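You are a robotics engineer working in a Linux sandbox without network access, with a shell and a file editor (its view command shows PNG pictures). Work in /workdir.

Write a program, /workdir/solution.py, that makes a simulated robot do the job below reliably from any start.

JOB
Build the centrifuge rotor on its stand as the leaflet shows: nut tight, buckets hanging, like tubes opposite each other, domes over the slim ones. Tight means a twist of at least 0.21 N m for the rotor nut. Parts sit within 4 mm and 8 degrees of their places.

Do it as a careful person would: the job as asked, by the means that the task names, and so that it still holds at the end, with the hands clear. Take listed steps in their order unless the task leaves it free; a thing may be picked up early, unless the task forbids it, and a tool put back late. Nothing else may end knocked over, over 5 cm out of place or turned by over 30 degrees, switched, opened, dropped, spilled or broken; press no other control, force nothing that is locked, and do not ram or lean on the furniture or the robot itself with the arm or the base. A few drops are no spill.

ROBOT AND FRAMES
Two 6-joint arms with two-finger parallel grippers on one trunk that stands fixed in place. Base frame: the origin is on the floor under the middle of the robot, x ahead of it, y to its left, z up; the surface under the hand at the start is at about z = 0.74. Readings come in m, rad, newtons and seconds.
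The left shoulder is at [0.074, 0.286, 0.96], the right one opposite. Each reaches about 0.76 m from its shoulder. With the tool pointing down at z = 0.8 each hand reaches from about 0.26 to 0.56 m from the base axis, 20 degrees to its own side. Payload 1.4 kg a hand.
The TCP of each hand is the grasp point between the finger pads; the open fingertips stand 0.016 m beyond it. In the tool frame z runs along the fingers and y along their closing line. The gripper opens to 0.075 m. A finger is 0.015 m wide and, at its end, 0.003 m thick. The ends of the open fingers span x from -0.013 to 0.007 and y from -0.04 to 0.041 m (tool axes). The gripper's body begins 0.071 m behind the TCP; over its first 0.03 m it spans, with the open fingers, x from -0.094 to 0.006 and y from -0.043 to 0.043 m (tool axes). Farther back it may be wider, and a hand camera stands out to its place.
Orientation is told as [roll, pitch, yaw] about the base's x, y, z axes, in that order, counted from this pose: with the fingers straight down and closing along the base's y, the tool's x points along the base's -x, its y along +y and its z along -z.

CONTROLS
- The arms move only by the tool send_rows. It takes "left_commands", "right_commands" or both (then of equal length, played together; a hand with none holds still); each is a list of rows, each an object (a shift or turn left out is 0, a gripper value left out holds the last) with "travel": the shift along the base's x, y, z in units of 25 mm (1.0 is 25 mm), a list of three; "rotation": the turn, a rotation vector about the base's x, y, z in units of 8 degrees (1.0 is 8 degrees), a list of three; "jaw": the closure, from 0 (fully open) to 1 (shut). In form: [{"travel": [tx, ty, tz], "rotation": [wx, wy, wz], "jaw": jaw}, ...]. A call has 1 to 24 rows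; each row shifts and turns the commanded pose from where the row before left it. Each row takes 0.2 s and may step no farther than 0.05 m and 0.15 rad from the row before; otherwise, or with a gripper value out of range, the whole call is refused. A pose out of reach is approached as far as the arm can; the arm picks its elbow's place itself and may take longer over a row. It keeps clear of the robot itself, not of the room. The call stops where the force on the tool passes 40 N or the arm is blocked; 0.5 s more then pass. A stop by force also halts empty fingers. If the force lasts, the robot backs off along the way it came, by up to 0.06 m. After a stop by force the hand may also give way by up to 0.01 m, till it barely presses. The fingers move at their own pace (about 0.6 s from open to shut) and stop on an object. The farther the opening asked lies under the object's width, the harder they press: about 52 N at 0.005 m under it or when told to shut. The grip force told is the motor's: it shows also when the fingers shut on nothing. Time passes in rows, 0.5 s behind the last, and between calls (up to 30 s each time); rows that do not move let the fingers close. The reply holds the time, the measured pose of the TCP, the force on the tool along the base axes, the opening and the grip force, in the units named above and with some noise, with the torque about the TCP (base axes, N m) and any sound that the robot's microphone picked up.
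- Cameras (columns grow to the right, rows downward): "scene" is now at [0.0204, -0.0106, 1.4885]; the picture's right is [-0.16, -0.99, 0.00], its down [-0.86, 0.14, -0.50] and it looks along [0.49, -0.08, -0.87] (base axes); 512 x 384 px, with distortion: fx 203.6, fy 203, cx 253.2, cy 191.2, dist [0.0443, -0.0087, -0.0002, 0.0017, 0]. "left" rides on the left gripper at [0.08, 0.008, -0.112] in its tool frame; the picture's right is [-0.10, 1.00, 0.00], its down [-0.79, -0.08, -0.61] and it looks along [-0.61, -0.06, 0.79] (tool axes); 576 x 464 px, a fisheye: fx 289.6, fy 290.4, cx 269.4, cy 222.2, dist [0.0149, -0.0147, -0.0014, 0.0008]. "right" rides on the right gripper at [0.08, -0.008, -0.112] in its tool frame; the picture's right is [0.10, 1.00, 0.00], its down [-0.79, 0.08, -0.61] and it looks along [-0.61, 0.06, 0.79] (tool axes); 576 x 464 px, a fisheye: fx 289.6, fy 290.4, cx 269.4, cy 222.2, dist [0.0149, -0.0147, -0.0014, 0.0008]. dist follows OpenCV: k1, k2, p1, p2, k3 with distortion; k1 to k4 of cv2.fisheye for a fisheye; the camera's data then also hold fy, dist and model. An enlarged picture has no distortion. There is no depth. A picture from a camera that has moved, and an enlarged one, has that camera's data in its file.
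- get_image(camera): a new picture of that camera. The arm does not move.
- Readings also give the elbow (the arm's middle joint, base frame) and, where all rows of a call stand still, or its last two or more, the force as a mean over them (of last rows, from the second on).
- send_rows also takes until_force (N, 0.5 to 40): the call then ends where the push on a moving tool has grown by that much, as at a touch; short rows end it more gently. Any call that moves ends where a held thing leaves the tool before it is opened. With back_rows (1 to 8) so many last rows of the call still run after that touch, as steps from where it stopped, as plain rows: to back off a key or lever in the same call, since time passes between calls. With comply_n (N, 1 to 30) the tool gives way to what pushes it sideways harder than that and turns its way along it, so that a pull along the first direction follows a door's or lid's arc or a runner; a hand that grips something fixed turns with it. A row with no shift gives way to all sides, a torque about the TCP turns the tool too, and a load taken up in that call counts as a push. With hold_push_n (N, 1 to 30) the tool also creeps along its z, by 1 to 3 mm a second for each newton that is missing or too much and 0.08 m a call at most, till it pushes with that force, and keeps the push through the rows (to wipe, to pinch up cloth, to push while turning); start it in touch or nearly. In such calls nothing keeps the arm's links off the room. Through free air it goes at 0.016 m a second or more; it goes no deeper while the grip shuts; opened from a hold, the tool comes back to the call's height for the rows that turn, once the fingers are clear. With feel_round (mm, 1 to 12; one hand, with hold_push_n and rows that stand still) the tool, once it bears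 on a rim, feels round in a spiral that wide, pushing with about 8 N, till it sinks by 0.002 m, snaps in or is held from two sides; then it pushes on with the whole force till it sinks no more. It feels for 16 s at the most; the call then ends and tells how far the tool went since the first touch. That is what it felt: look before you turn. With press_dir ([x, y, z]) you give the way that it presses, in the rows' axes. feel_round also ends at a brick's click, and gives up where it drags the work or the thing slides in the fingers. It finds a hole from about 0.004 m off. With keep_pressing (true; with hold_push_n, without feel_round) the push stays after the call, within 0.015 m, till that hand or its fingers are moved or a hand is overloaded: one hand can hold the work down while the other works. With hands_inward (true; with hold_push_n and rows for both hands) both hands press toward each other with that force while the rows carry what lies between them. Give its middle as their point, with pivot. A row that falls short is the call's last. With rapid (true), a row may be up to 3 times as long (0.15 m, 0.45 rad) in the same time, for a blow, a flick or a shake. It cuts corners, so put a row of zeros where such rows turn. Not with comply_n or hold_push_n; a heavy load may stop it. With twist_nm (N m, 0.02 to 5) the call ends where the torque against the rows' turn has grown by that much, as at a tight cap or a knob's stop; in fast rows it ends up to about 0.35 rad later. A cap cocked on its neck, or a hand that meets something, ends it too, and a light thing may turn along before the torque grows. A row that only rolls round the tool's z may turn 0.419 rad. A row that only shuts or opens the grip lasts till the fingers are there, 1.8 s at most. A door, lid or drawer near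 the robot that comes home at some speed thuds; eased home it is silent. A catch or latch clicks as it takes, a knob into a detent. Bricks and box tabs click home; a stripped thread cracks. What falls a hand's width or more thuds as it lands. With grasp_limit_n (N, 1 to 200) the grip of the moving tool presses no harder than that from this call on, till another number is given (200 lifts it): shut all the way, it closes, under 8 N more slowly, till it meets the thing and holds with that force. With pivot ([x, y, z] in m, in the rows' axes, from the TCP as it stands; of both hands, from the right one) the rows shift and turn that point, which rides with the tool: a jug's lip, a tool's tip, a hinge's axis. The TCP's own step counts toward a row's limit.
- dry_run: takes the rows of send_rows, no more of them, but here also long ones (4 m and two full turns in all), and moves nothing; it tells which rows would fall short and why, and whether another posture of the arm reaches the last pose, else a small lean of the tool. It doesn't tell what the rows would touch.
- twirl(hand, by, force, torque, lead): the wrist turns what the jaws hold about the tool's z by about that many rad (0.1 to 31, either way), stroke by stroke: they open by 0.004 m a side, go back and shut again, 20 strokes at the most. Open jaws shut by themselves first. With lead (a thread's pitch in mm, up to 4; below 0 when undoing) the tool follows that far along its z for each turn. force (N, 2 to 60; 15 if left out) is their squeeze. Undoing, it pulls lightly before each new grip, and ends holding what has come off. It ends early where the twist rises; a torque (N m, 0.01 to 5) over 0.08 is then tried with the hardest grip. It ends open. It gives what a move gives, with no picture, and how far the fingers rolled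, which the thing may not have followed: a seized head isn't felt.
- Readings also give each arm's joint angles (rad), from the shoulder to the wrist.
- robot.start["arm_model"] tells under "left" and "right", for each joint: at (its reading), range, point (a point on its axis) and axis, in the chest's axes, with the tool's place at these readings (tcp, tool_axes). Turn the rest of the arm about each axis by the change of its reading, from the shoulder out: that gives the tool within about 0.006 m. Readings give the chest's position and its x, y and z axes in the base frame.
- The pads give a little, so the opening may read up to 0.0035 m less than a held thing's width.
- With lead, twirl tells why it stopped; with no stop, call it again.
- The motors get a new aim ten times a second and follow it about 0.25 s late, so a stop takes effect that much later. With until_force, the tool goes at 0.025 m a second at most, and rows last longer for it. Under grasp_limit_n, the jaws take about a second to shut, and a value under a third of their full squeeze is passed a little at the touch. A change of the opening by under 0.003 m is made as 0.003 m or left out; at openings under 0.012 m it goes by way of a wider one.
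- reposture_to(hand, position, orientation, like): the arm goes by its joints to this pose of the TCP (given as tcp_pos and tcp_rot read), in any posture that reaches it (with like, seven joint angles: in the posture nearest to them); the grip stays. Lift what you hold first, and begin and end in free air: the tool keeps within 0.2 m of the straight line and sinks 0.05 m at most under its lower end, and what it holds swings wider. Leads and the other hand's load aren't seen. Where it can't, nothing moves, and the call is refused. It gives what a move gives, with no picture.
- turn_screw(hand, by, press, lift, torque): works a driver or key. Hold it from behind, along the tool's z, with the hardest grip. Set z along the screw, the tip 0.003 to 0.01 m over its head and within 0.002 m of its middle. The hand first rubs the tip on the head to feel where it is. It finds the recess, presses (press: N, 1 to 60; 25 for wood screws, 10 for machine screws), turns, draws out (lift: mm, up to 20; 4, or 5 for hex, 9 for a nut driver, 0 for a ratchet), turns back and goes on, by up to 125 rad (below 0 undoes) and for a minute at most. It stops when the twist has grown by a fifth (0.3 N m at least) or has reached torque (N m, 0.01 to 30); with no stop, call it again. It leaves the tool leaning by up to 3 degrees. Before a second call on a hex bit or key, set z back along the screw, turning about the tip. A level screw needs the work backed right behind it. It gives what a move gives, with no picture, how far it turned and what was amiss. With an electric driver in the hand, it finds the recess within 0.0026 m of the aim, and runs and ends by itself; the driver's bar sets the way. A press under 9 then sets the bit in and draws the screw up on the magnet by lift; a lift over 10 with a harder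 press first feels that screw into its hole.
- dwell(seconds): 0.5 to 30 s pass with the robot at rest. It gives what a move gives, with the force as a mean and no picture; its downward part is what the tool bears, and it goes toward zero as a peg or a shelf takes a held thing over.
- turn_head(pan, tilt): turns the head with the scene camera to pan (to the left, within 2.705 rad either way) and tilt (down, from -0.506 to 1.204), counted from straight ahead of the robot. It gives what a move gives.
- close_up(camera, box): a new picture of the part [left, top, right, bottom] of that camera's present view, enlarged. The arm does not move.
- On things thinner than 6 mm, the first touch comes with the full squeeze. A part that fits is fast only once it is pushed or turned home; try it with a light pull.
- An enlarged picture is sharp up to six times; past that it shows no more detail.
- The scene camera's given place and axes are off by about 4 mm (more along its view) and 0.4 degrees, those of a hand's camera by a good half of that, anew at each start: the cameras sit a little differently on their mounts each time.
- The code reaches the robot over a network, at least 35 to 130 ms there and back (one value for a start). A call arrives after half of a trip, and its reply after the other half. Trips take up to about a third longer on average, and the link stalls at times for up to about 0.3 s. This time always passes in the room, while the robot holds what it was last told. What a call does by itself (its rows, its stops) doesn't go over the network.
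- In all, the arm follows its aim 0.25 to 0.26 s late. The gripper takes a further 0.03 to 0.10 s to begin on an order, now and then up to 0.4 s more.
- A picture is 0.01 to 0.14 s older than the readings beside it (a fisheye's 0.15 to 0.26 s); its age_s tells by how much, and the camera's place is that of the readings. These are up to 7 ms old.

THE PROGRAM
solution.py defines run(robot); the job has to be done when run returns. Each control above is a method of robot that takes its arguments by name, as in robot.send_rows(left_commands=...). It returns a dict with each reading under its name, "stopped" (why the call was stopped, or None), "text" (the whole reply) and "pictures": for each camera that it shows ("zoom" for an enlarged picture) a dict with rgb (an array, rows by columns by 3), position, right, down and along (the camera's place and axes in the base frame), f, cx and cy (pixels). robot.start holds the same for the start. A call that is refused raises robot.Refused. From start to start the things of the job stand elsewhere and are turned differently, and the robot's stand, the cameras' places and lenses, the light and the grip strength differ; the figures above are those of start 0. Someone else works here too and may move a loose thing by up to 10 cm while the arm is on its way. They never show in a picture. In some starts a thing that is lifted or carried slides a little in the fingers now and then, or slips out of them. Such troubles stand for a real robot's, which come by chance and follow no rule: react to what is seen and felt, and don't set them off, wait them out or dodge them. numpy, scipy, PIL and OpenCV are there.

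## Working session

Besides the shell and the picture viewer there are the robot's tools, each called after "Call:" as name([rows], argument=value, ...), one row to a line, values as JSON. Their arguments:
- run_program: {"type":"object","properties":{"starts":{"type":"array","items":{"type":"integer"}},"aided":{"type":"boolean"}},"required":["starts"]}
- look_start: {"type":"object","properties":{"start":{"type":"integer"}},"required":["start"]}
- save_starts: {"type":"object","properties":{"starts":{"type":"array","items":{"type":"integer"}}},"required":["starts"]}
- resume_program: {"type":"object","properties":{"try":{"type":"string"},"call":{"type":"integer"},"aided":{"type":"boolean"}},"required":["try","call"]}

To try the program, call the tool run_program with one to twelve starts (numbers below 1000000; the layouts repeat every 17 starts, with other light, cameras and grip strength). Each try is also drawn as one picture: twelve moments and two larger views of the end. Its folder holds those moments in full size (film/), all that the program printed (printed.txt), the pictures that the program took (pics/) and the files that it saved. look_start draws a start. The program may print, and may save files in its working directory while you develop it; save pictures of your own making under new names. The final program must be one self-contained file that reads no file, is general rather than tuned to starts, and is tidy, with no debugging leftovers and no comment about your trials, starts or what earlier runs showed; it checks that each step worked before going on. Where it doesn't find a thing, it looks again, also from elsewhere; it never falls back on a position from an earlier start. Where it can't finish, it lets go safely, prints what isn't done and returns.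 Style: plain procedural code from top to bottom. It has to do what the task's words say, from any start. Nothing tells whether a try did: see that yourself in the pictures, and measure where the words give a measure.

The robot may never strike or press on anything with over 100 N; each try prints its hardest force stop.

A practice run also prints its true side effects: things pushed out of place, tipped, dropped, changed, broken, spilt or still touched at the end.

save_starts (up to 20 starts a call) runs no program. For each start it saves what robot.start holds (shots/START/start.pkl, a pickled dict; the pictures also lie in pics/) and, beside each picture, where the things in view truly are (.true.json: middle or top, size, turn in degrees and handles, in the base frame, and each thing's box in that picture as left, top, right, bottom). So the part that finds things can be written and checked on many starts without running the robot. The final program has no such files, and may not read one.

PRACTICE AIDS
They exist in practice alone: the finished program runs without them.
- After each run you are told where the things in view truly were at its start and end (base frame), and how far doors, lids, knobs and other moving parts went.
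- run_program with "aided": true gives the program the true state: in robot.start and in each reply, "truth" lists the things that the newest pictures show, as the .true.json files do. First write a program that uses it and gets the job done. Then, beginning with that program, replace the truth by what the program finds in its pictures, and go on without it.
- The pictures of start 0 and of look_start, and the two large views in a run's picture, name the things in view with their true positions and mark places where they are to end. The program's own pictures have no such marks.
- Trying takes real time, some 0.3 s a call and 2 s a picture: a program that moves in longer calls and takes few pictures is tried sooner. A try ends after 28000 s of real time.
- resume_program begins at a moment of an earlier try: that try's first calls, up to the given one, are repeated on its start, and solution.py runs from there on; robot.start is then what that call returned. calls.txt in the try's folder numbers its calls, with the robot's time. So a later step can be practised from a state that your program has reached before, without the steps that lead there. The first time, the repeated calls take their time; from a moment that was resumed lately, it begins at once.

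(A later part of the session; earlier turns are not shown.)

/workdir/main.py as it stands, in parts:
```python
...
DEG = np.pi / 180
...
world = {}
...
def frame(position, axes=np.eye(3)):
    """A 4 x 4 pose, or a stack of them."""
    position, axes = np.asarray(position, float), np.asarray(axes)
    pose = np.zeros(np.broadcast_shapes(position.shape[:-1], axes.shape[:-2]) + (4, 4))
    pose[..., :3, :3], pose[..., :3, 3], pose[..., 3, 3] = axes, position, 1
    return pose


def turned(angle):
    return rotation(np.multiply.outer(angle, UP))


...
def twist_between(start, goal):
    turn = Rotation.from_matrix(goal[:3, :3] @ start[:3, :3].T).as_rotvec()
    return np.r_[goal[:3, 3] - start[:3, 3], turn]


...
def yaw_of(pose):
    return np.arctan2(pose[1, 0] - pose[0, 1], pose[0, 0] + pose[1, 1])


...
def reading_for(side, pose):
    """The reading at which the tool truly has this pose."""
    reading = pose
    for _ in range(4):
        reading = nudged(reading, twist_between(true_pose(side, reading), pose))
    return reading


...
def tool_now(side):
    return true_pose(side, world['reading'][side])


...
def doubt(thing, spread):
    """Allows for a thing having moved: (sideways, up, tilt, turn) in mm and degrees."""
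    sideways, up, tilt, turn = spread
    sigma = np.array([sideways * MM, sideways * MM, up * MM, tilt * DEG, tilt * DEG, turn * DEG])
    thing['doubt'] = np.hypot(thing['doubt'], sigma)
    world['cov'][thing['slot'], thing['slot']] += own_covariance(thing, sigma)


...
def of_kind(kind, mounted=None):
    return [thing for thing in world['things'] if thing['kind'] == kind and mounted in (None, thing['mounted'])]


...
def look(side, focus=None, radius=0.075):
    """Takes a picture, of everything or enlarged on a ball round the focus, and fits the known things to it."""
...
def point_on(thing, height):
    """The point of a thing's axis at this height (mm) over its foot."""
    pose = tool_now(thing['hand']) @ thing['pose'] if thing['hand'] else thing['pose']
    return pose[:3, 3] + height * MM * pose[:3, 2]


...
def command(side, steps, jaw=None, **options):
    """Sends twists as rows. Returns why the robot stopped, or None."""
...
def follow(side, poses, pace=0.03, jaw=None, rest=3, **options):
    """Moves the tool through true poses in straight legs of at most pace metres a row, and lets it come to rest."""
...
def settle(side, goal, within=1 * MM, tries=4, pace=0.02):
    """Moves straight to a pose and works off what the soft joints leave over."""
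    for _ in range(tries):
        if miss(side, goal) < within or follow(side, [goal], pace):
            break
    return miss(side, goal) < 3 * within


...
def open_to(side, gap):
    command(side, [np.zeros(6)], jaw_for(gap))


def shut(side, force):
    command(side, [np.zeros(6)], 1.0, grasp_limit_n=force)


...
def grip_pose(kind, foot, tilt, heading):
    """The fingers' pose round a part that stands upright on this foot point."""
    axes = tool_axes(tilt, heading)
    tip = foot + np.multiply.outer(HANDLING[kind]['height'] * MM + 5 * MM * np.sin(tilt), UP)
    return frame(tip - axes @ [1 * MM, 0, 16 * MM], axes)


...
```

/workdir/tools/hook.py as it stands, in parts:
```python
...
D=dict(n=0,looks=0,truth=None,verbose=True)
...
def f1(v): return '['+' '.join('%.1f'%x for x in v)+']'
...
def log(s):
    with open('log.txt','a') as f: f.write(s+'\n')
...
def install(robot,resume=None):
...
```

```bash
cd /workdir; cut -c1-230 runs/017_start0/log.txt; tail -5 runs/017_start0/printed.txt
```

```text
  c100 t118 r n20 d[3.6 -10.3 0.2] r[-4.6 -4.8 119.2] -> [493.1 -31.0 890.0] F[-1.7 -0.3 0.1] T[-0.01 -0.03 0.01] w40.5  
  c101 t120 r n4 d[-2.0 -0.2 -5.5] r[-0.7 0.2 0.3] -> [490.9 -31.3 886.0] F[-1.2 -0.2 -0.1] T[-0.03 -0.02 -0.01] w40.5  
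  c102 t121 r n4 d[0.2 0.1 -1.5] r[-0.1 -0.4 -0.0] -> [491.1 -32.0 880.1] F[0.1 0.2 0.4] T[0.03 -0.02 -0.02] w40.5  
  c103 t122 r n1 d[0.0 0.0 0.0] r[0.0 0.0 0.0] -> [491.0 -31.5 881.2] F[-1.9 -1.0 0.1] T[0.04 -0.04 0.01] w30.6  
  c104 t127 r n19 d[-4.1 12.6 1.3] r[3.5 0.7 -125.0] -> [482.2 -28.7 881.1] F[-1.5 -1.5 -0.1] T[-0.15 0.00 0.04] w30.6  
  c105 t128 r n1 d[0.0 0.0 0.0] r[0.0 0.0 0.0] -> [482.4 -28.9 881.5] F[-0.9 -0.9 -0.3] T[0.00 0.00 0.02] w42.6  
L106 r f790 corr[-0.3 -0.0 0.9 -0.0 -0.1 0.0] nu9:87 yo14:86
   TRUTH ([0.485, -0.025, 0.804], -75.0, 0, [0.74, 0.869]) yoke est [487.1 -27.0 856.2] nut [486.4 -26.9 862.9]
  c107 t133 r n20 d[3.6 -11.2 0.3] r[-3.9 -0.9 124.6] -> [490.0 -30.1 885.2] F[-0.5 0.0 -0.6] T[-0.03 -0.01 0.00] w42.6  
  c108 t135 r n4 d[1.2 -1.0 -1.2] r[-0.2 0.2 0.3] -> [492.4 -29.9 884.0] F[0.3 -0.2 0.5] T[0.00 0.00 -0.03] w42.6  
  c109 t136 r n4 d[-1.3 -1.2 -0.0] r[0.0 0.1 -0.1] -> [489.5 -32.2 879.4] F[1.7 1.2 -0.1] T[-0.05 0.00 0.02] w42.6  
  c110 t137 r n1 d[0.0 0.0 0.0] r[0.0 0.0 0.0] -> [491.6 -33.1 880.7] F[-2.5 0.1 -0.8] T[-0.09 0.15 -0.04] w30.9  
  c111 t142 r n19 d[-6.8 14.8 1.2] r[3.6 0.7 -124.9] -> [482.2 -28.8 880.4] F[-0.7 -0.4 -0.3] T[-0.20 0.05 0.01] w30.6  
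  c112 t143 r n1 d[0.0 0.0 0.0] r[0.0 0.0 0.0] -> [481.7 -29.1 880.5] F[-0.2 -0.1 -0.6] T[0.01 -0.03 0.02] w41.7  
L113 r f792 corr[-0.3 -0.2 0.6 -0.0 -0.0 -0.1] nu9:92 yo14:87
   TRUTH ([0.485, -0.025, 0.804], -75.0, 0, [0.74, 0.869]) yoke est [487.1 -26.9 856.3] nut [486.4 -26.7 862.6]
  c114 t148 r n20 d[4.3 -10.8 1.3] r[-3.7 -0.2 124.8] -> [486.5 -28.3 886.8] F[-1.2 -0.4 -0.4] T[-0.02 -0.02 -0.02] w41.7  
  c115 t150 r n4 d[4.8 -2.7 -3.2] r[0.4 0.7 0.4] -> [490.7 -30.7 883.4] F[-2.0 -0.7 0.1] T[-0.01 -0.02 -0.03] w41.7  
  c116 t151 r n1 d[0.0 0.0 0.0] r[0.0 0.0 0.0] -> [491.6 -30.5 884.3] F[-1.1 0.7 0.0] T[-0.06 0.07 -0.04] w30.9  
  c117 t157 r n19 d[-4.7 11.1 1.3] r[3.6 0.7 -125.0] -> [485.0 -30.6 883.7] F[-1.5 -1.8 -0.5] T[0.07 -0.05 0.03] w30.9  
  c118 t158 r n1 d[0.0 0.0 0.0] r[0.0 0.0 0.0] -> [485.0 -30.5 883.7] F[-1.1 -1.4 0.0] T[0.00 -0.03 0.02] w41.7  
L119 r f776 corr[-0.4 -0.0 0.8 -0.0 0.0 -0.1] nu9:88 yo14:87
   TRUTH ([0.485, -0.025, 0.804], -75.0, 0, [0.74, 0.869]) yoke est [487.0 -27.0 856.2] nut [486.3 -26.9 862.1]
  c120 t163 r n20 d[1.1 -9.6 -2.8] r[-4.1 -0.0 124.4] -> [487.5 -29.0 881.1] F[-1.7 0.2 -1.0] T[0.00 -0.01 -0.04] w41.7  
  c121 t164 r n4 d[3.6 -2.1 2.1] r[0.2 0.5 0.4] -> [491.8 -31.9 882.4] F[-2.1 -0.8 -0.7] T[-0.03 -0.03 0.00] w41.7  
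  c122 t166 r n4 d[-0.8 0.8 0.8] r[0.2 0.3 0.1] -> [491.1 -31.7 883.4] F[-1.8 -0.9 -0.3] T[-0.03 -0.02 -0.02] w41.7  
  c123 t167 r n1 d[0.0 0.0 0.0] r[0.0 0.0 0.0] -> [491.9 -30.6 883.8] F[-2.9 -1.1 -0.4] T[-0.07 0.13 -0.04] w31.2  
  c124 t172 r n19 d[-5.3 10.9 1.2] r[3.6 0.7 -124.9] -> [484.5 -30.0 883.6] F[-0.8 -1.4 -0.9] T[-0.16 0.09 0.07] w30.9  
  c125 t173 r n1 d[0.0 0.0 0.0] r[0.0 0.0 0.0] -> [483.8 -29.8 883.6] F[0.6 0.6 -0.4] T[-0.02 0.01 0.03] w42.0  
L126 r f783 corr[-0.7 -0.1 0.7 -0.0 0.0 -0.0] nu9:89 yo14:86
   TRUTH ([0.485, -0.025, 0.804], -75.0, 0, [0.74, 0.869]) yoke est [487.0 -27.0 856.2] nut [486.3 -26.7 861.8]
  c127 t178 r n20 d[2.7 -10.3 -2.8] r[-3.7 0.1 124.5] -> [488.0 -29.6 883.0] F[-2.1 -1.8 -0.3] T[0.01 -0.02 -0.05] w42.0  
  c128 t180 r n4 d[3.1 -1.4 -0.2] r[0.3 0.4 0.1] -> [492.0 -32.2 883.3] F[-1.4 -0.9 -0.8] T[-0.01 -0.01 0.00] w42.0  
  c129 t181 r n4 d[-1.0 1.1 -0.5] r[0.3 0.1 0.2] -> [491.8 -31.0 883.5] F[-0.7 -0.2 -0.3] T[-0.02 -0.04 0.00] w42.0  
  c130 t182 r n1 d[0.0 0.0 0.0] r[0.0 0.0 0.0] -> [491.8 -30.6 882.6] F[1.4 0.3 0.5] T[-0.03 -0.01 -0.03] w31.2  
  c131 t188 r n19 d[-5.3 10.9 1.2] r[3.6 0.7 -124.9] -> [484.3 -30.3 882.1] F[0.0 -1.2 -0.2] T[-0.11 0.07 0.03] w31.2  
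  c132 t189 r n1 d[0.0 0.0 0.0] r[0.0 0.0 0.0] -> [483.6 -30.1 881.9] F[0.4 -0.5 0.5] T[0.01 -0.01 -0.02] w42.0  
L133 r f782 corr[-0.7 -0.1 0.8 -0.0 0.1 0.0] nu9:86 yo14:87
   TRUTH ([0.485, -0.025, 0.804], -75.0, 0, [0.74, 0.869]) yoke est [487.1 -27.0 856.3] nut [486.3 -26.7 861.3]
  c134 t194 r n20 d[2.9 -10.0 -1.7] r[-3.8 0.3 124.6] -> [488.2 -29.9 880.5] F[-1.6 -0.8 -0.2] T[0.02 0.01 -0.01] w42.0  
  c135 t195 r n4 d[3.0 -1.2 1.9] r[0.4 0.5 0.2] -> [491.8 -31.1 882.4] F[-1.7 -1.2 -1.0] T[0.00 -0.05 0.00] w42.0  
  c136 t197 r n1 d[0.0 0.0 0.0] r[0.0 0.0 0.0] -> [491.6 -31.3 882.0] F[-1.4 -1.6 -0.4] T[0.02 -0.13 0.00] w30.9  
  c137 t202 r n19 d[-5.3 12.2 1.2] r[3.6 0.7 -124.9] -> [483.6 -29.6 881.7] F[-0.5 -2.0 -2.6] T[0.02 -0.04 0.04] w30.9  
  c138 t203 r n1 d[0.0 0.0 0.0] r[0.0 0.0 0.0] -> [483.6 -29.6 881.7] F[0.2 -0.2 0.3] T[0.00 -0.03 0.04] w42.0  
L139 r f784 corr[-0.3 -0.0 0.8 -0.0 -0.0 -0.0] nu9:90 yo14:86
   TRUTH ([0.485, -0.025, 0.804], -75.0, 0, [0.74, 0.869]) yoke est [487.1 -27.0 856.3] nut [486.2 -26.7 861.0]
  c140 t208 r n20 d[2.4 -10.6 -1.7] r[-3.8 -0.3 124.9] -> [487.3 -28.9 882.8] F[-1.6 -0.4 -0.6] T[0.00 -0.02 0.02] w42.0  
  c141 t210 r n4 d[3.9 -2.2 -0.7] r[0.1 0.4 0.3] -> [491.9 -31.5 881.9] F[-2.4 -0.4 0.3] T[0.01 -0.01 0.00] w42.0  
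  c142 t211 r n4 d[-0.8 0.4 0.2] r[0.2 0.2 -0.0] -> [491.7 -31.3 882.2] F[-2.1 -1.2 0.3] T[-0.02 0.00 0.01] w42.0  
  c143 t213 r n1 d[0.0 0.0 0.0] r[0.0 0.0 0.0] -> [491.6 -30.9 882.9] F[0.8 0.1 1.5] T[-0.01 0.01 0.01] w30.6  
  c144 t218 r n19 d[-4.9 11.4 1.3] r[3.6 0.7 -124.9] -> [483.9 -29.9 882.3] F[0.2 -1.6 -1.4] T[0.05 -0.09 0.06] w30.6  
  c145 t219 r n1 d[0.0 0.0 0.0] r[0.0 0.0 0.0] -> [482.9 -30.1 882.2] F[-0.9 -1.1 -0.2] T[0.00 -0.03 0.02] w41.4  
L146 r f786 corr[-0.2 -0.2 0.7 0.0 -0.0 -0.0] nu9:89 yo14:89
   TRUTH ([0.485, -0.025, 0.804], -75.0, 0, [0.74, 0.869]) yoke est [487.0 -26.9 856.2] nut [486.0 -26.5 860.6]
  c147 t224 r n20 d[3.1 -9.7 -2.7] r[-4.2 0.3 124.7] -> [489.1 -29.9 880.3] F[-0.1 0.8 -0.3] T[-0.01 0.02 0.00] w41.4  
  c148 t225 r n4 d[2.0 -1.2 1.3] r[0.5 0.8 0.3] -> [490.9 -31.6 881.8] F[0.8 -1.0 0.2] T[-0.01 -0.01 -0.03] w41.4  
  c149 t226 r n1 d[0.0 0.0 0.0] r[0.0 0.0 0.0] -> [491.2 -31.5 882.0] F[-1.3 -0.8 0.5] T[-0.01 -0.06 -0.02] w30.3  
  c150 t232 r n19 d[-5.1 12.9 1.2] r[3.6 0.7 -124.9] -> [483.8 -29.9 881.8] F[-0.5 -0.4 -1.4] T[-0.01 -0.02 0.02] w30.3  
  c151 t233 r n1 d[0.0 0.0 0.0] r[0.0 0.0 0.0] -> [483.6 -30.0 881.8] F[-0.5 -0.7 -0.6] T[0.00 -0.06 0.01] w42.3  
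L152 r f781 corr[-0.5 0.1 0.5 0.0 0.0 0.0] nu9:89 yo14:89
   TRUTH ([0.485, -0.025, 0.804], -75.0, 0, [0.74, 0.869]) yoke est [487.0 -27.0 856.2] nut [486.0 -26.7 860.2]
  c153 t238 r n20 d[2.6 -10.2 -2.3] r[-3.5 0.2 124.7] -> [488.4 -28.1 882.1] F[-2.1 -1.1 0.6] T[-0.06 -0.04 0.00] w42.3  
  c154 t239 r n4 d[2.7 -3.1 -0.9] r[0.6 0.4 0.2] -> [490.0 -30.6 881.2] F[-1.0 -0.2 -0.5] T[0.00 -0.04 -0.03] w42.3  
  c155 t240 r n4 d[1.0 -0.6 0.0] r[0.2 0.1 -0.0] -> [492.1 -30.9 880.5] F[-0.7 -0.4 -0.2] T[-0.04 -0.01 -0.04] w42.3  
  c156 t242 r n1 d[0.0 0.0 0.0] r[0.0 0.0 0.0] -> [492.1 -31.6 881.0] F[-1.1 0.9 0.6] T[-0.04 -0.09 -0.03] w30.6  
  c157 t247 r n19 d[-6.5 11.9 1.2] r[3.6 0.7 -124.9] -> [483.8 -29.6 880.0] F[-2.7 -3.0 0.1] T[0.03 -0.04 0.06] w30.6  
  c158 t248 r n1 d[0.0 0.0 0.0] r[0.0 0.0 0.0] -> [483.9 -29.7 880.3] F[-0.2 -0.2 -0.3] T[0.04 0.02 0.00] w41.7  
L159 r f779 corr[-0.5 -0.1 1.0 -0.1 -0.0 -0.0] nu9:87 yo14:87
   TRUTH ([0.485, -0.025, 0.804], -75.0, 0, [0.74, 0.869]) yoke est [487.1 -27.1 856.3] nut [486.1 -26.8 859.7]
  c160 t253 r n20 d[2.5 -10.3 -1.9] r[-4.2 0.4 124.6] -> [487.2 -30.5 880.5] F[-1.7 -1.3 0.2] T[-0.03 -0.03 0.00] w41.7  
  c161 t254 r n4 d[3.9 -0.7 0.3] r[0.5 0.9 0.4] -> [490.6 -30.9 880.5] F[-1.7 -1.3 -0.4] T[-0.02 -0.01 0.00] w41.7  
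  c162 t256 r n1 d[0.0 0.0 0.0] r[0.0 0.0 0.0] -> [491.1 -30.2 881.2] F[2.2 2.0 1.0] T[-0.03 0.04 0.02] w30.9  
  c163 t261 r n19 d[-3.5 10.7 1.2] r[3.6 0.7 -124.9] -> [484.4 -30.0 880.4] F[-1.2 -2.2 -0.2] T[-0.01 -0.05 0.04] w30.9  
  c164 t262 r n1 d[0.0 0.0 0.0] r[0.0 0.0 0.0] -> [483.9 -30.5 880.0] F[0.3 0.5 0.0] T[0.02 0.03 0.04] w42.0  
L165 r f780 corr[-0.6 0.2 1.0 0.0 -0.1 -0.0] nu9:87 yo14:88
   TRUTH ([0.485, -0.025, 0.804], -75.0, 0, [0.74, 0.869]) yoke est [487.1 -26.9 856.3] nut [486.3 -26.6 859.4]
  c166 t267 r n20 d[2.5 -9.8 -1.8] r[-3.7 -0.5 124.8] -> [490.2 -30.4 879.0] F[-1.4 -0.9 -0.7] T[0.02 -0.05 -0.02] w42.0  
  c167 t268 r n4 d[1.0 -0.6 1.4] r[0.3 0.4 0.1] -> [491.4 -31.5 880.3] F[-1.5 -0.7 -0.2] T[0.00 -0.01 -0.02] w42.0  
  c168 t269 r n1 d[0.0 0.0 0.0] r[0.0 0.0 0.0] -> [491.1 -30.9 879.9] F[-0.4 -0.6 0.1] T[-0.03 -0.02 0.01] w31.2  
  c169 t275 r n19 d[-4.4 12.2 1.3] r[3.7 0.7 -124.9] -> [483.5 -29.8 879.6] F[-0.7 -1.2 -0.7] T[0.06 -0.09 0.03] w31.2  
  c170 t276 r n1 d[0.0 0.0 0.0] r[0.0 0.0 0.0] -> [482.6 -30.5 880.5] F[-0.8 0.8 -0.9] T[0.02 -0.06 -0.04] w42.0  
L171 r f786 corr[-0.5 0.6 0.7 0.0 -0.0 0.1] nu9:90 yo14:88
   TRUTH ([0.485, -0.025, 0.804], -75.0, 0, [0.74, 0.869]) yoke est [487.1 -27.0 856.2] nut [486.3 -26.7 858.7]
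  c172 t282 r n20 d[3.8 -10.2 -2.7] r[-3.8 0.0 124.8] -> [490.9 -30.0 879.7] F[-1.4 -0.6 -0.1] T[-0.02 -0.01 0.01] w42.0  
  c173 t283 r n4 d[0.3 -1.2 0.0] r[0.1 0.3 0.2] -> [491.7 -31.6 879.4] F[-1.5 -0.9 -0.2] T[-0.01 -0.03 -0.05] w42.0  
  c174 t285 r n1 d[0.0 0.0 0.0] r[0.0 0.0 0.0] -> [491.5 -31.1 879.5] F[1.0 1.9 1.6] T[-0.01 -0.05 -0.03] w31.2  
  c175 t290 r n19 d[-5.1 11.9 1.2] r[3.6 0.7 -124.9] -> [483.6 -29.8 879.0] F[-1.2 -0.4 -1.1] T[-0.02 0.04 0.01] w31.2  
  c176 t291 r n1 d[0.0 0.0 0.0] r[0.0 0.0 0.0] -> [483.6 -29.8 879.1] F[-0.4 0.9 -0.9] T[-0.02 -0.03 -0.03] w42.0  
L177 r f783 corr[-0.3 0.2 0.6 0.0 -0.0 0.0] nu9:89 yo14:90
   TRUTH ([0.485, -0.025, 0.804], -75.0, 0, [0.74, 0.869]) yoke est [487.1 -27.0 856.2] nut [486.3 -26.7 858.3]
  c178 t296 r n20 d[2.5 -10.5 -1.7] r[-3.8 -0.0 124.5] -> [488.2 -29.5 878.9] F[-1.5 -1.6 -0.1] T[0.03 0.01 -0.02] w42.0  
  c179 t297 r n4 d[3.0 -1.6 0.4] r[0.7 0.5 0.4] -> [491.6 -31.2 879.1] F[-1.6 -0.1 0.3] T[-0.04 0.00 -0.03] w42.0  
  c180 t299 r n1 d[0.0 0.0 0.0] r[0.0 0.0 0.0] -> [491.6 -31.0 878.6] F[-0.9 0.8 -0.1] T[-0.01 0.02 -0.03] w30.9  
  c181 t304 r n19 d[-5.2 11.8 1.2] r[3.6 0.7 -124.9] -> [484.0 -29.7 878.3] F[-0.9 -2.0 -1.0] T[0.14 -0.10 0.08] w30.9  
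  c182 t305 r n1 d[0.0 0.0 0.0] r[0.0 0.0 0.0] -> [483.8 -29.6 878.3] F[-0.5 0.0 -0.5] T[0.02 0.00 0.02] w41.7  
L183 r f782 corr[-0.3 -0.2 0.7 -0.1 -0.0 0.0] nu9:91 yo14:88
   TRUTH ([0.485, -0.025, 0.804], -75.0, 0, [0.74, 0.869]) yoke est [487.0 -27.0 856.2] nut [486.1 -26.7 858.0]
  c184 t310 r n20 d[2.4 -10.4 -1.1] r[-3.6 0.0 124.6] -> [488.7 -29.1 879.5] F[-1.9 -1.6 -0.5] T[-0.01 -0.06 -0.04] w41.7  
  c185 t311 r n4 d[2.4 -2.0 -0.2] r[0.1 0.9 0.4] -> [489.7 -32.0 878.3] F[-1.0 0.0 -0.1] T[0.00 -0.03 0.03] w41.7  
  c186 t313 r n4 d[1.2 0.9 1.0] r[0.6 -0.4 0.1] -> [491.2 -31.6 879.2] F[-0.7 -0.4 -0.6] T[0.01 0.02 -0.01] w41.7  
  c187 t314 r n1 d[0.0 0.0 0.0] r[0.0 0.0 0.0] -> [491.4 -31.4 877.7] F[-4.9 -2.0 -0.6] T[0.04 -0.26 -0.05] w30.6  
  c188 t320 r n19 d[-5.5 12.5 1.3] r[3.6 0.7 -125.0] -> [484.0 -29.8 877.8] F[-0.5 -1.8 -1.5] T[-0.06 0.10 0.03] w30.3  
  c189 t321 r n1 d[0.0 0.0 0.0] r[0.0 0.0 0.0] -> [483.7 -29.3 878.0] F[-0.1 -0.7 -0.6] T[0.02 -0.01 0.02] w42.3  
L190 r f781 corr[-0.5 0.1 0.6 0.0 -0.0 0.0] nu9:87 yo14:87
   TRUTH ([0.485, -0.025, 0.804], -75.0, 0, [0.74, 0.869]) yoke est [486.9 -26.9 856.2] nut [486.0 -26.6 857.6]
  c191 t326 r n20 d[2.6 -10.9 -0.5] r[-3.4 0.1 124.8] -> [489.5 -28.5 880.8] F[-0.7 -0.5 -0.9] T[0.01 -0.04 -0.03] w42.3  
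  c192 t327 r n4 d[1.6 -2.5 -1.5] r[0.2 0.5 -0.0] -> [491.2 -31.7 880.1] F[-0.9 -1.0 -0.7] T[0.00 -0.04 -0.02] w42.3  
  c193 t329 r n4 d[-0.3 0.7 -0.8] r[0.1 -0.1 0.1] -> [491.3 -31.3 879.6] F[0.5 0.6 -0.3] T[-0.01 -0.01 -0.03] w42.3  
  c194 t330 r n1 d[0.0 0.0 0.0] r[0.0 0.0 0.0] -> [491.5 -31.5 877.6] F[-1.6 -0.8 0.6] T[0.06 -0.19 -0.02] w30.6  
  c195 t336 r n19 d[-5.8 12.6 1.2] r[3.6 0.7 -124.9] -> [483.6 -29.5 877.7] F[0.4 -0.9 -0.6] T[-0.15 0.02 0.02] w30.3  
  c196 t336 r n1 d[0.0 0.0 0.0] r[0.0 0.0 0.0] -> [484.1 -29.3 878.2] F[-0.4 0.1 -0.1] T[-0.01 -0.07 0.03] w42.3  
L197 r f779 corr[-0.5 -0.1 0.7 -0.0 0.0 0.0] nu9:90 yo14:87
   TRUTH ([0.485, -0.025, 0.804], -75.0, 0, [0.74, 0.869]) yoke est [487.0 -26.9 856.3] nut [486.1 -26.7 857.2]
  c198 t342 r n20 d[2.3 -10.7 -1.0] r[-3.8 0.4 124.6] -> [486.4 -29.4 878.3] F[-1.1 -0.4 -0.6] T[0.02 0.03 -0.03] w42.3  
  c199 t343 r n4 d[4.7 -1.6 1.0] r[0.6 0.9 0.3] -> [491.5 -31.1 878.7] F[-1.9 -1.8 -0.5] T[0.00 -0.01 0.00] w42.3  
  c200 t344 r n1 d[0.0 0.0 0.0] r[0.0 0.0 0.0] -> [491.3 -30.8 879.1] F[-0.9 0.3 0.2] T[-0.06 0.06 -0.03] w30.6  
  c201 t349 r n19 d[-4.7 11.7 1.2] r[3.6 0.7 -124.9] -> [483.9 -30.0 878.5] F[-0.6 -2.2 -1.4] T[-0.13 0.09 0.01] w30.6  
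  c202 t350 r n1 d[0.0 0.0 0.0] r[0.0 0.0 0.0] -> [483.2 -30.1 879.7] F[0.9 1.1 -0.1] T[-0.03 0.01 -0.01] w41.7  
L203 r f786 corr[-0.3 0.1 0.5 -0.1 0.0 -0.0] nu9:90 yo14:86
   TRUTH ([0.485, -0.025, 0.804], -75.0, 0, [0.74, 0.869]) yoke est [487.1 -26.9 856.3] nut [486.3 -26.7 856.6]
  c204 t355 r n20 d[2.9 -10.1 -2.1] r[-4.1 -0.5 124.9] -> [488.7 -30.4 878.6] F[-1.8 -0.6 0.2] T[-0.04 0.00 0.02] w41.7  
  c205 t357 r n4 d[2.4 -0.6 0.7] r[0.3 0.5 0.1] -> [491.7 -29.9 879.6] F[-1.5 -1.4 0.1] T[0.01 -0.02 0.00] w41.7  
  c206 t358 r n4 d[-0.6 -1.0 -0.3] r[-0.2 -0.1 -0.2] -> [492.0 -30.1 879.7] F[-0.1 0.7 0.8] T[0.00 -0.01 0.00] w41.7  
  c207 t360 r n1 d[0.0 0.0 0.0] r[0.0 0.0 0.0] -> [491.4 -30.8 877.1] F[-1.6 0.6 -0.5] T[0.03 -0.09 -0.07] w30.9  
  c208 t363 r n19 d[-4.9 11.8 1.3] r[3.6 0.7 -125.0] -> [486.4 -31.8 877.2] F[1.8 0.5 1.5] T[0.11 0.10 -0.12] w30.6 stopped in row 11 (right hand): the torque grew by the amount asked; the commanded pose is now the measured one st
L209 r f786 corr[-0.4 0.4 0.5 -0.1 0.0 0.0] nu9:95 yo14:91 bu18:65
   TRUTH ([0.485, -0.025, 0.804], -75.0, 0, [0.74, 0.869]) yoke est [487.2 -27.1 856.3] nut [486.4 -27.2 856.5]
```

```bash
cd /workdir; grep c208 runs/017_start0/log.txt | cut -c200-; cat > solution.py <<'EOF'
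import sys; sys.path.insert(0,'/workdir/tools')
from hook import *
from main import *
def tn():
    q=[t for t in D['truth'] if t['name'] in('rotor nut','rotor stand')]
    log('   TRUTH '+' '.join(str((t['centre'],t['yaw'],t['tilt'],t['foot_top_z'])) for t in q)+' yoke est '+f1(point_on(of_kind('yoke')[0],30)*1e3)+' yaw %.1f'%np.degrees(yaw_of(of_kind('yoke')[0]['pose']))+' nut '+f1(point_on(of_kind('nut')[0],0)*1e3))
def run(robot):
    install(robot,'/workdir/runs/017_start0/ck/209.pkl')
    yoke,=of_kind('yoke'); nut,=of_kind('nut'); side='right'
    back=np.linalg.inv(world['fingers'][side]['pose'])
    def pose(h):
        foot=point_on(yoke,30); foot[2]=max(point_on(nut,0)[2]+0.001,foot[2]+0.003)
        return grip_pose('nut',foot,28*DEG,h)@back
    open_to(side,0.042)
    follow(side,[pose(h) for h in np.linspace(20,75,8)*DEG]); settle(side,pose(75*DEG),tries=2)
    shut(side,200)
    T=tool_now(side); c=point_on(yoke,30)
    prev=world['reading'][side]
    for k in range(1,26):
        g=reading_for(side,frame(c,turned(-3*DEG*k))@frame(-c)@T)
        command(side,[twist_between(prev,g)]+[np.zeros(6)]*4); prev=g
        log('      cmd %d got %.1f'%(3*k,np.degrees(twist_between(T,tool_now(side))[5])))
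        if k%5==0: doubt(yoke,(1,.3,.3,4)); M.look(side,point_on(nut,5),0.09); tn()
    open_to(side,0.042); M.look(side,point_on(nut,5),0.09); tn()
EOF
```

```text
pose is now the measured one stopped in row 11 (right hand): the torque grew by the amount asked; the commanded pose is now the measured one
```

Call:
resume_program(try="017_start0", call=110, aided=true)

```text
start 0: the program ran to its end; ended at 190 s after 37 calls; force stops 0; side effects: none; picture: runs/018_start0/film.png
truly, at the start (base frame, m): rotor stand middle [0.485, -0.025, 0.804], turned -75.0 degrees; rotor yoke middle [0.391, 0.235, 0.755], turned -115.0 degrees; rotor bucket middle [0.66, 0.364, 0.784], turned -120.0 degrees; blue tube adapter middle [0.452, -0.164, 0.787], turned -77.0 degrees; wide spin tube middle [0.57, -0.194, 0.803], turned -90.0 degrees; rotor bucket middle [0.628, 0.271, 0.784], turned -71.0 degrees; yellow tube adapter middle [0.457, -0.355, 0.787], turned -83.0 degrees; slim spin tube middle [0.57, -0.252, 0.803], turned -90.0 degrees; aerosol dome middle [0.344, -0.126, 0.77], turned -54.0 degrees; rotor bucket middle [0.575, 0.184, 0.784], turned -85.0 degrees; blue tube adapter middle [0.359, -0.448, 0.787], turned -124.0 degrees; wide spin tube middle [0.569, -0.31, 0.803], turned -90.0 degrees; rotor bucket middle [0.598, 0.105, 0.784], turned -92.0 degrees; yellow tube adapter middle [0.424, -0.282, 0.787], turned -92.0 degrees; slim spin tube middle [0.569, -0.368, 0.803], turned -90.0 degrees; aerosol dome middle [0.308, -0.282, 0.77], turned -98.0 degrees
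truly, at the end (base frame, m): rotor stand middle [0.485, -0.026, 0.804], turned -75.0 degrees; rotor yoke middle [0.486, -0.026, 0.84], turned -165.0 degrees; rotor bucket middle [0.66, 0.364, 0.784], turned -120.0 degrees; blue tube adapter middle [0.452, -0.164, 0.787], turned -77.0 degrees; wide spin tube middle [0.57, -0.194, 0.803], turned -90.0 degrees; rotor bucket middle [0.628, 0.271, 0.784], turned -71.0 degrees; yellow tube adapter middle [0.457, -0.355, 0.787], turned -83.0 degrees; slim spin tube middle [0.57, -0.252, 0.803], turned -90.0 degrees; aerosol dome middle [0.344, -0.126, 0.77], turned -54.0 degrees; rotor bucket middle [0.575, 0.184, 0.784], turned -85.0 degrees; blue tube adapter middle [0.359, -0.448, 0.787], turned -124.0 degrees; wide spin tube middle [0.569, -0.31, 0.803], turned -90.0 degrees; rotor bucket middle [0.598, 0.105, 0.784], turned -92.0 degrees; yellow tube adapter middle [0.424, -0.282, 0.787], turned -92.0 degrees; slim spin tube middle [0.569, -0.368, 0.803], turned -90.0 degrees; aerosol dome middle [0.308, -0.282, 0.77], turned -98.0 degrees
```

Call:
resume_program(try="017_start0", call=209, aided=true)

```text
start 0: the program ran to its end; ended at 413 s after 36 calls; force stops 0; side effects: none; picture: runs/019_start0/film.png
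truly, at the start (base frame, m): rotor stand middle [0.485, -0.025, 0.804], turned -75.0 degrees; rotor yoke middle [0.391, 0.235, 0.755], turned -115.0 degrees; rotor bucket middle [0.66, 0.364, 0.784], turned -120.0 degrees; blue tube adapter middle [0.452, -0.164, 0.787], turned -77.0 degrees; wide spin tube middle [0.57, -0.194, 0.803], turned -90.0 degrees; rotor bucket middle [0.628, 0.271, 0.784], turned -71.0 degrees; yellow tube adapter middle [0.457, -0.355, 0.787], turned -83.0 degrees; slim spin tube middle [0.57, -0.252, 0.803], turned -90.0 degrees; aerosol dome middle [0.344, -0.126, 0.77], turned -54.0 degrees; rotor bucket middle [0.575, 0.184, 0.784], turned -85.0 degrees; blue tube adapter middle [0.359, -0.448, 0.787], turned -124.0 degrees; wide spin tube middle [0.569, -0.31, 0.803], turned -90.0 degrees; rotor bucket middle [0.598, 0.105, 0.784], turned -92.0 degrees; yellow tube adapter middle [0.424, -0.282, 0.787], turned -92.0 degrees; slim spin tube middle [0.569, -0.368, 0.803], turned -90.0 degrees; aerosol dome middle [0.308, -0.282, 0.77], turned -98.0 degrees
truly, at the end (base frame, m): rotor stand middle [0.481, -0.026, 0.804], turned -100.0 degrees; rotor yoke middle [0.481, -0.026, 0.84], turned 170.0 degrees; rotor bucket middle [0.66, 0.364, 0.784], turned -120.0 degrees; blue tube adapter middle [0.452, -0.164, 0.787], turned -77.0 degrees; wide spin tube middle [0.57, -0.194, 0.803], turned -90.0 degrees; rotor bucket middle [0.628, 0.271, 0.784], turned -71.0 degrees; yellow tube adapter middle [0.457, -0.355, 0.787], turned -83.0 degrees; slim spin tube middle [0.57, -0.252, 0.803], turned -90.0 degrees; aerosol dome middle [0.344, -0.126, 0.77], turned -54.0 degrees; rotor bucket middle [0.575, 0.184, 0.784], turned -85.0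 degrees; blue tube adapter middle [0.359, -0.448, 0.787], turned -124.0 degrees; wide spin tube middle [0.569, -0.31, 0.803], turned -90.0 degrees; rotor bucket middle [0.598, 0.105, 0.784], turned -92.0 degrees; yellow tube adapter middle [0.424, -0.282, 0.787], turned -92.0 degrees; slim spin tube middle [0.569, -0.368, 0.803], turned -90.0 degrees; aerosol dome middle [0.308, -0.282, 0.77], turned -98.0 degrees
```

```bash
cd /workdir; cut -c1-200 runs/019_start0/log.txt; cat runs/019_start0/printed.txt | tail -5; tail -3 runs/019_start0/calls.txt | cut -c1-200; ls runs/019_start0
```

```text
  c210 t364 r n1 d[0.0 0.0 0.0] r[0.0 0.0 0.0] -> [486.3 -31.7 877.7] F[0.8 1.6 -0.3] T[-0.02 0.02 -0.01] w42.6  
  c211 t367 r n11 d[1.6 -6.3 0.6] r[-2.4 -0.2 60.4] -> [488.8 -32.3 880.2] F[-2.4 0.0 -0.5] T[-0.02 0.00 0.01] w42.6  
  c212 t369 r n4 d[0.8 -0.0 -0.8] r[-0.0 0.5 -0.1] -> [490.0 -32.1 879.4] F[-1.3 -0.2 -0.7] T[0.00 -0.03 0.00] w42.6  
  c213 t370 r n1 d[0.0 0.0 0.0] r[0.0 0.0 0.0] -> [490.4 -32.1 879.8] F[-1.0 0.5 -0.9] T[0.00 -0.30 -0.06] w30.0  
  c214 t371 r n5 d[-0.3 0.1 0.1] r[0.1 0.0 -3.0] -> [490.3 -31.6 879.8] F[1.4 -0.2 1.7] T[-0.02 0.02 0.08] w30.0  
      cmd 3 got -1.7
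  c215 t373 r n5 d[-0.3 0.2 0.1] r[0.1 0.0 -3.0] -> [489.8 -31.2 879.7] F[1.2 1.0 1.1] T[0.01 -0.25 0.08] w30.0  
      cmd 6 got -4.2
  c216 t374 r n5 d[-0.3 0.2 0.1] r[0.1 0.0 -3.0] -> [489.4 -31.1 879.6] F[0.2 -0.1 1.2] T[0.02 -0.16 0.17] w30.0  
      cmd 9 got -7.0
  c217 t376 r n5 d[-0.3 0.2 0.1] r[0.1 0.0 -3.0] -> [489.4 -31.3 879.7] F[1.6 -0.3 0.8] T[-0.04 0.14 0.23] w30.0  
      cmd 12 got -10.0
  c218 t377 r n5 d[-0.3 0.2 0.1] r[0.1 0.0 -3.0] -> [489.2 -31.4 879.6] F[0.4 0.2 1.5] T[-0.02 -0.16 0.24] w30.0  
      cmd 15 got -12.8
L219 r f390 corr[0.1 1.2 0.6 -0.1 0.1 -0.0] st2:55 nu9:95 yo14:86 bu15:62 bu16:64 bu17:68 bu18:53
   TRUTH ([0.485, -0.025, 0.804], -75.0, 0, [0.74, 0.869]) yoke est [486.8 -27.2 856.0] yaw 14.0 nut [486.4 -27.3 856.0]
  c220 t380 r n5 d[-0.5 0.2 -0.0] r[0.0 0.0 -3.0] -> [489.1 -31.2 879.7] F[1.1 -0.2 0.7] T[0.02 -0.15 0.28] w30.0  
      cmd 18 got -15.3
  c221 t381 r n5 d[-0.3 0.2 0.1] r[0.1 0.0 -3.0] -> [489.0 -31.5 879.7] F[-0.9 -0.4 -0.4] T[0.00 -0.17 0.34] w30.0  
      cmd 21 got -18.1
  c222 t383 r n5 d[-0.3 0.3 0.1] r[0.1 0.0 -3.0] -> [489.0 -31.6 879.7] F[0.8 -0.1 0.7] T[-0.02 -0.18 0.41] w30.0  
      cmd 24 got -20.4
  c223 t384 r n5 d[-0.2 0.3 0.1] r[0.1 0.0 -3.0] -> [489.4 -31.7 879.8] F[1.4 0.4 1.3] T[-0.11 -0.16 0.43] w30.0  
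      cmd 27 got -23.4
  c224 t386 r n5 d[-0.2 0.3 0.1] r[0.1 0.0 -3.0] -> [489.3 -31.7 879.8] F[1.4 0.4 0.8] T[-0.02 0.05 0.54] w30.0  
      cmd 30 got -25.9
L225 r f387 corr[-0.8 0.9 0.3 -0.0 0.0 -0.1] st2:65 nu9:94 yo14:86 bu15:66 bu16:62 bu18:70
   TRUTH ([0.485, -0.025, 0.804], -75.0, 0, [0.74, 0.869]) yoke est [486.6 -27.4 855.9] yaw 13.7 nut [486.3 -27.3 855.8]
  c226 t388 r n5 d[0.3 0.0 0.3] r[0.1 0.1 -3.0] -> [488.7 -31.5 879.5] F[2.2 -0.9 1.1] T[-0.02 -0.08 0.58] w30.0  
      cmd 33 got -28.8
  c227 t390 r n5 d[-0.2 0.3 0.0] r[0.1 0.0 -3.0] -> [488.1 -31.4 879.8] F[1.0 -0.2 -0.7] T[-0.01 -0.09 0.65] w30.0  
      cmd 36 got -31.3
  c228 t391 r n5 d[-0.2 0.3 0.0] r[0.1 0.0 -3.0] -> [488.0 -31.1 879.8] F[1.5 -0.7 1.4] T[-0.03 -0.12 0.65] w30.0  
      cmd 39 got -34.0
  c229 t393 r n5 d[-0.2 0.3 0.0] r[0.1 0.0 -3.0] -> [487.5 -31.0 879.6] F[1.7 0.2 0.4] T[-0.12 -0.03 0.69] w30.0  
      cmd 42 got -37.1
  c230 t394 r n5 d[-0.2 0.3 0.0] r[0.1 0.0 -3.0] -> [487.0 -31.0 879.5] F[1.6 0.4 1.1] T[-0.10 -0.04 0.74] w30.0  
      cmd 45 got -40.1
L231 r f387 corr[0.4 0.5 0.4 0.0 0.1 0.0] st2:61 nu9:92 yo14:87 bu15:67 bu16:40 bu17:61 bu18:81
   TRUTH ([0.485, -0.025, 0.804], -77.0, 0, [0.74, 0.869]) yoke est [486.2 -26.9 855.8] yaw 11.3 nut [486.0 -26.9 855.6]
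  c232 t396 r n5 d[-0.3 0.2 0.2] r[-0.0 0.0 -3.1] -> [486.9 -30.8 879.4] F[1.1 -0.2 0.9] T[-0.03 -0.09 0.72] w30.0  
      cmd 48 got -42.8
  c233 t398 r n5 d[-0.1 0.3 0.0] r[0.1 0.0 -3.0] -> [486.2 -31.0 879.5] F[0.7 -1.1 0.8] T[-0.11 -0.07 0.73] w30.0  
      cmd 51 got -45.7
  c234 t400 r n5 d[-0.1 0.3 0.0] r[0.1 0.0 -3.0] -> [485.3 -31.2 879.2] F[-0.3 -0.2 0.0] T[-0.14 -0.01 0.73] w30.0  
      cmd 54 got -49.0
  c235 t401 r n5 d[-0.1 0.3 0.0] r[0.1 0.0 -3.0] -> [485.2 -31.5 879.2] F[1.6 0.1 0.4] T[-0.25 -0.02 0.75] w30.0  
      cmd 57 got -51.4
  c236 t403 r n5 d[-0.1 0.3 0.0] r[0.1 0.0 -3.0] -> [484.5 -31.9 879.1] F[0.0 -1.6 0.2] T[-0.26 -0.04 0.69] w30.3  
      cmd 60 got -54.7
L237 r f393 corr[-0.0 1.5 0.0 -0.0 0.0 -0.0] st2:68 nu9:29 yo14:86 bu15:72 bu16:65 bu17:71 bu18:63
   TRUTH ([0.482, -0.025, 0.804], -88.0, 0, [0.74, 0.869]) yoke est [484.1 -26.7 855.2] yaw 0.9 nut [485.8 -27.0 855.4]
  c238 t405 r n5 d[-0.0 -0.7 0.6] r[0.1 0.1 -3.1] -> [484.4 -31.4 878.5] F[0.2 0.6 -1.1] T[-0.32 -0.05 0.71] w30.3  
      cmd 63 got -57.5
  c239 t407 r n5 d[-0.0 0.3 0.0] r[0.1 0.0 -3.0] -> [483.9 -31.4 878.4] F[-0.2 -0.1 0.4] T[-0.26 -0.01 0.72] w30.3  
      cmd 66 got -60.6
  c240 t408 r n5 d[-0.0 0.3 0.0] r[0.1 0.0 -3.0] -> [483.5 -31.6 878.4] F[0.3 -0.7 0.0] T[-0.30 -0.03 0.68] w30.3  
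      cmd 69 got -63.6
  c241 t410 r n5 d[0.0 0.3 -0.0] r[0.1 0.0 -3.0] -> [482.9 -31.5 878.4] F[-0.1 -0.2 -0.5] T[-0.32 0.01 0.70] w30.3  
      cmd 72 got -66.7
  c242 t411 r n5 d[0.0 0.3 -0.0] r[0.1 0.0 -3.0] -> [482.3 -31.4 878.3] F[0.1 -1.0 -0.6] T[-0.27 0.09 0.65] w30.3  
      cmd 75 got -69.8
L243 r f396 corr[-0.3 0.3 0.7 0.0 -0.1 -0.1] st2:34 nu9:10 yo14:88 bu15:80 bu16:92 bu18:73
   TRUTH ([0.481, -0.026, 0.804], -100.0, 0, [0.74, 0.869]) yoke est [482.7 -27.3 855.0] yaw -11.2 nut [485.8 -27.0 855.3]
  c244 t413 r n1 d[0.0 0.0 0.0] r[0.0 0.0 0.0] -> [480.5 -30.3 878.4] F[-2.3 -1.5 -0.1] T[0.03 0.01 0.04] w42.3  
L245 r f402 corr[0.1 -0.2 0.8 0.0 0.0 -0.0] st2:52 nu9:17 yo14:89 bu15:81 bu18:66
   TRUTH ([0.481, -0.026, 0.804], -100.0, 0, [0.74, 0.869]) yoke est [483.0 -27.6 855.0] yaw -11.2 nut [485.8 -27.0 855.3]
243 411.8 s close_up
244 412.9 s send_rows
245 413.3 s close_up
calls.txt
film
film.png
lk
log.txt
moves.pkl
ov
pics
printed.txt
solution.py
```

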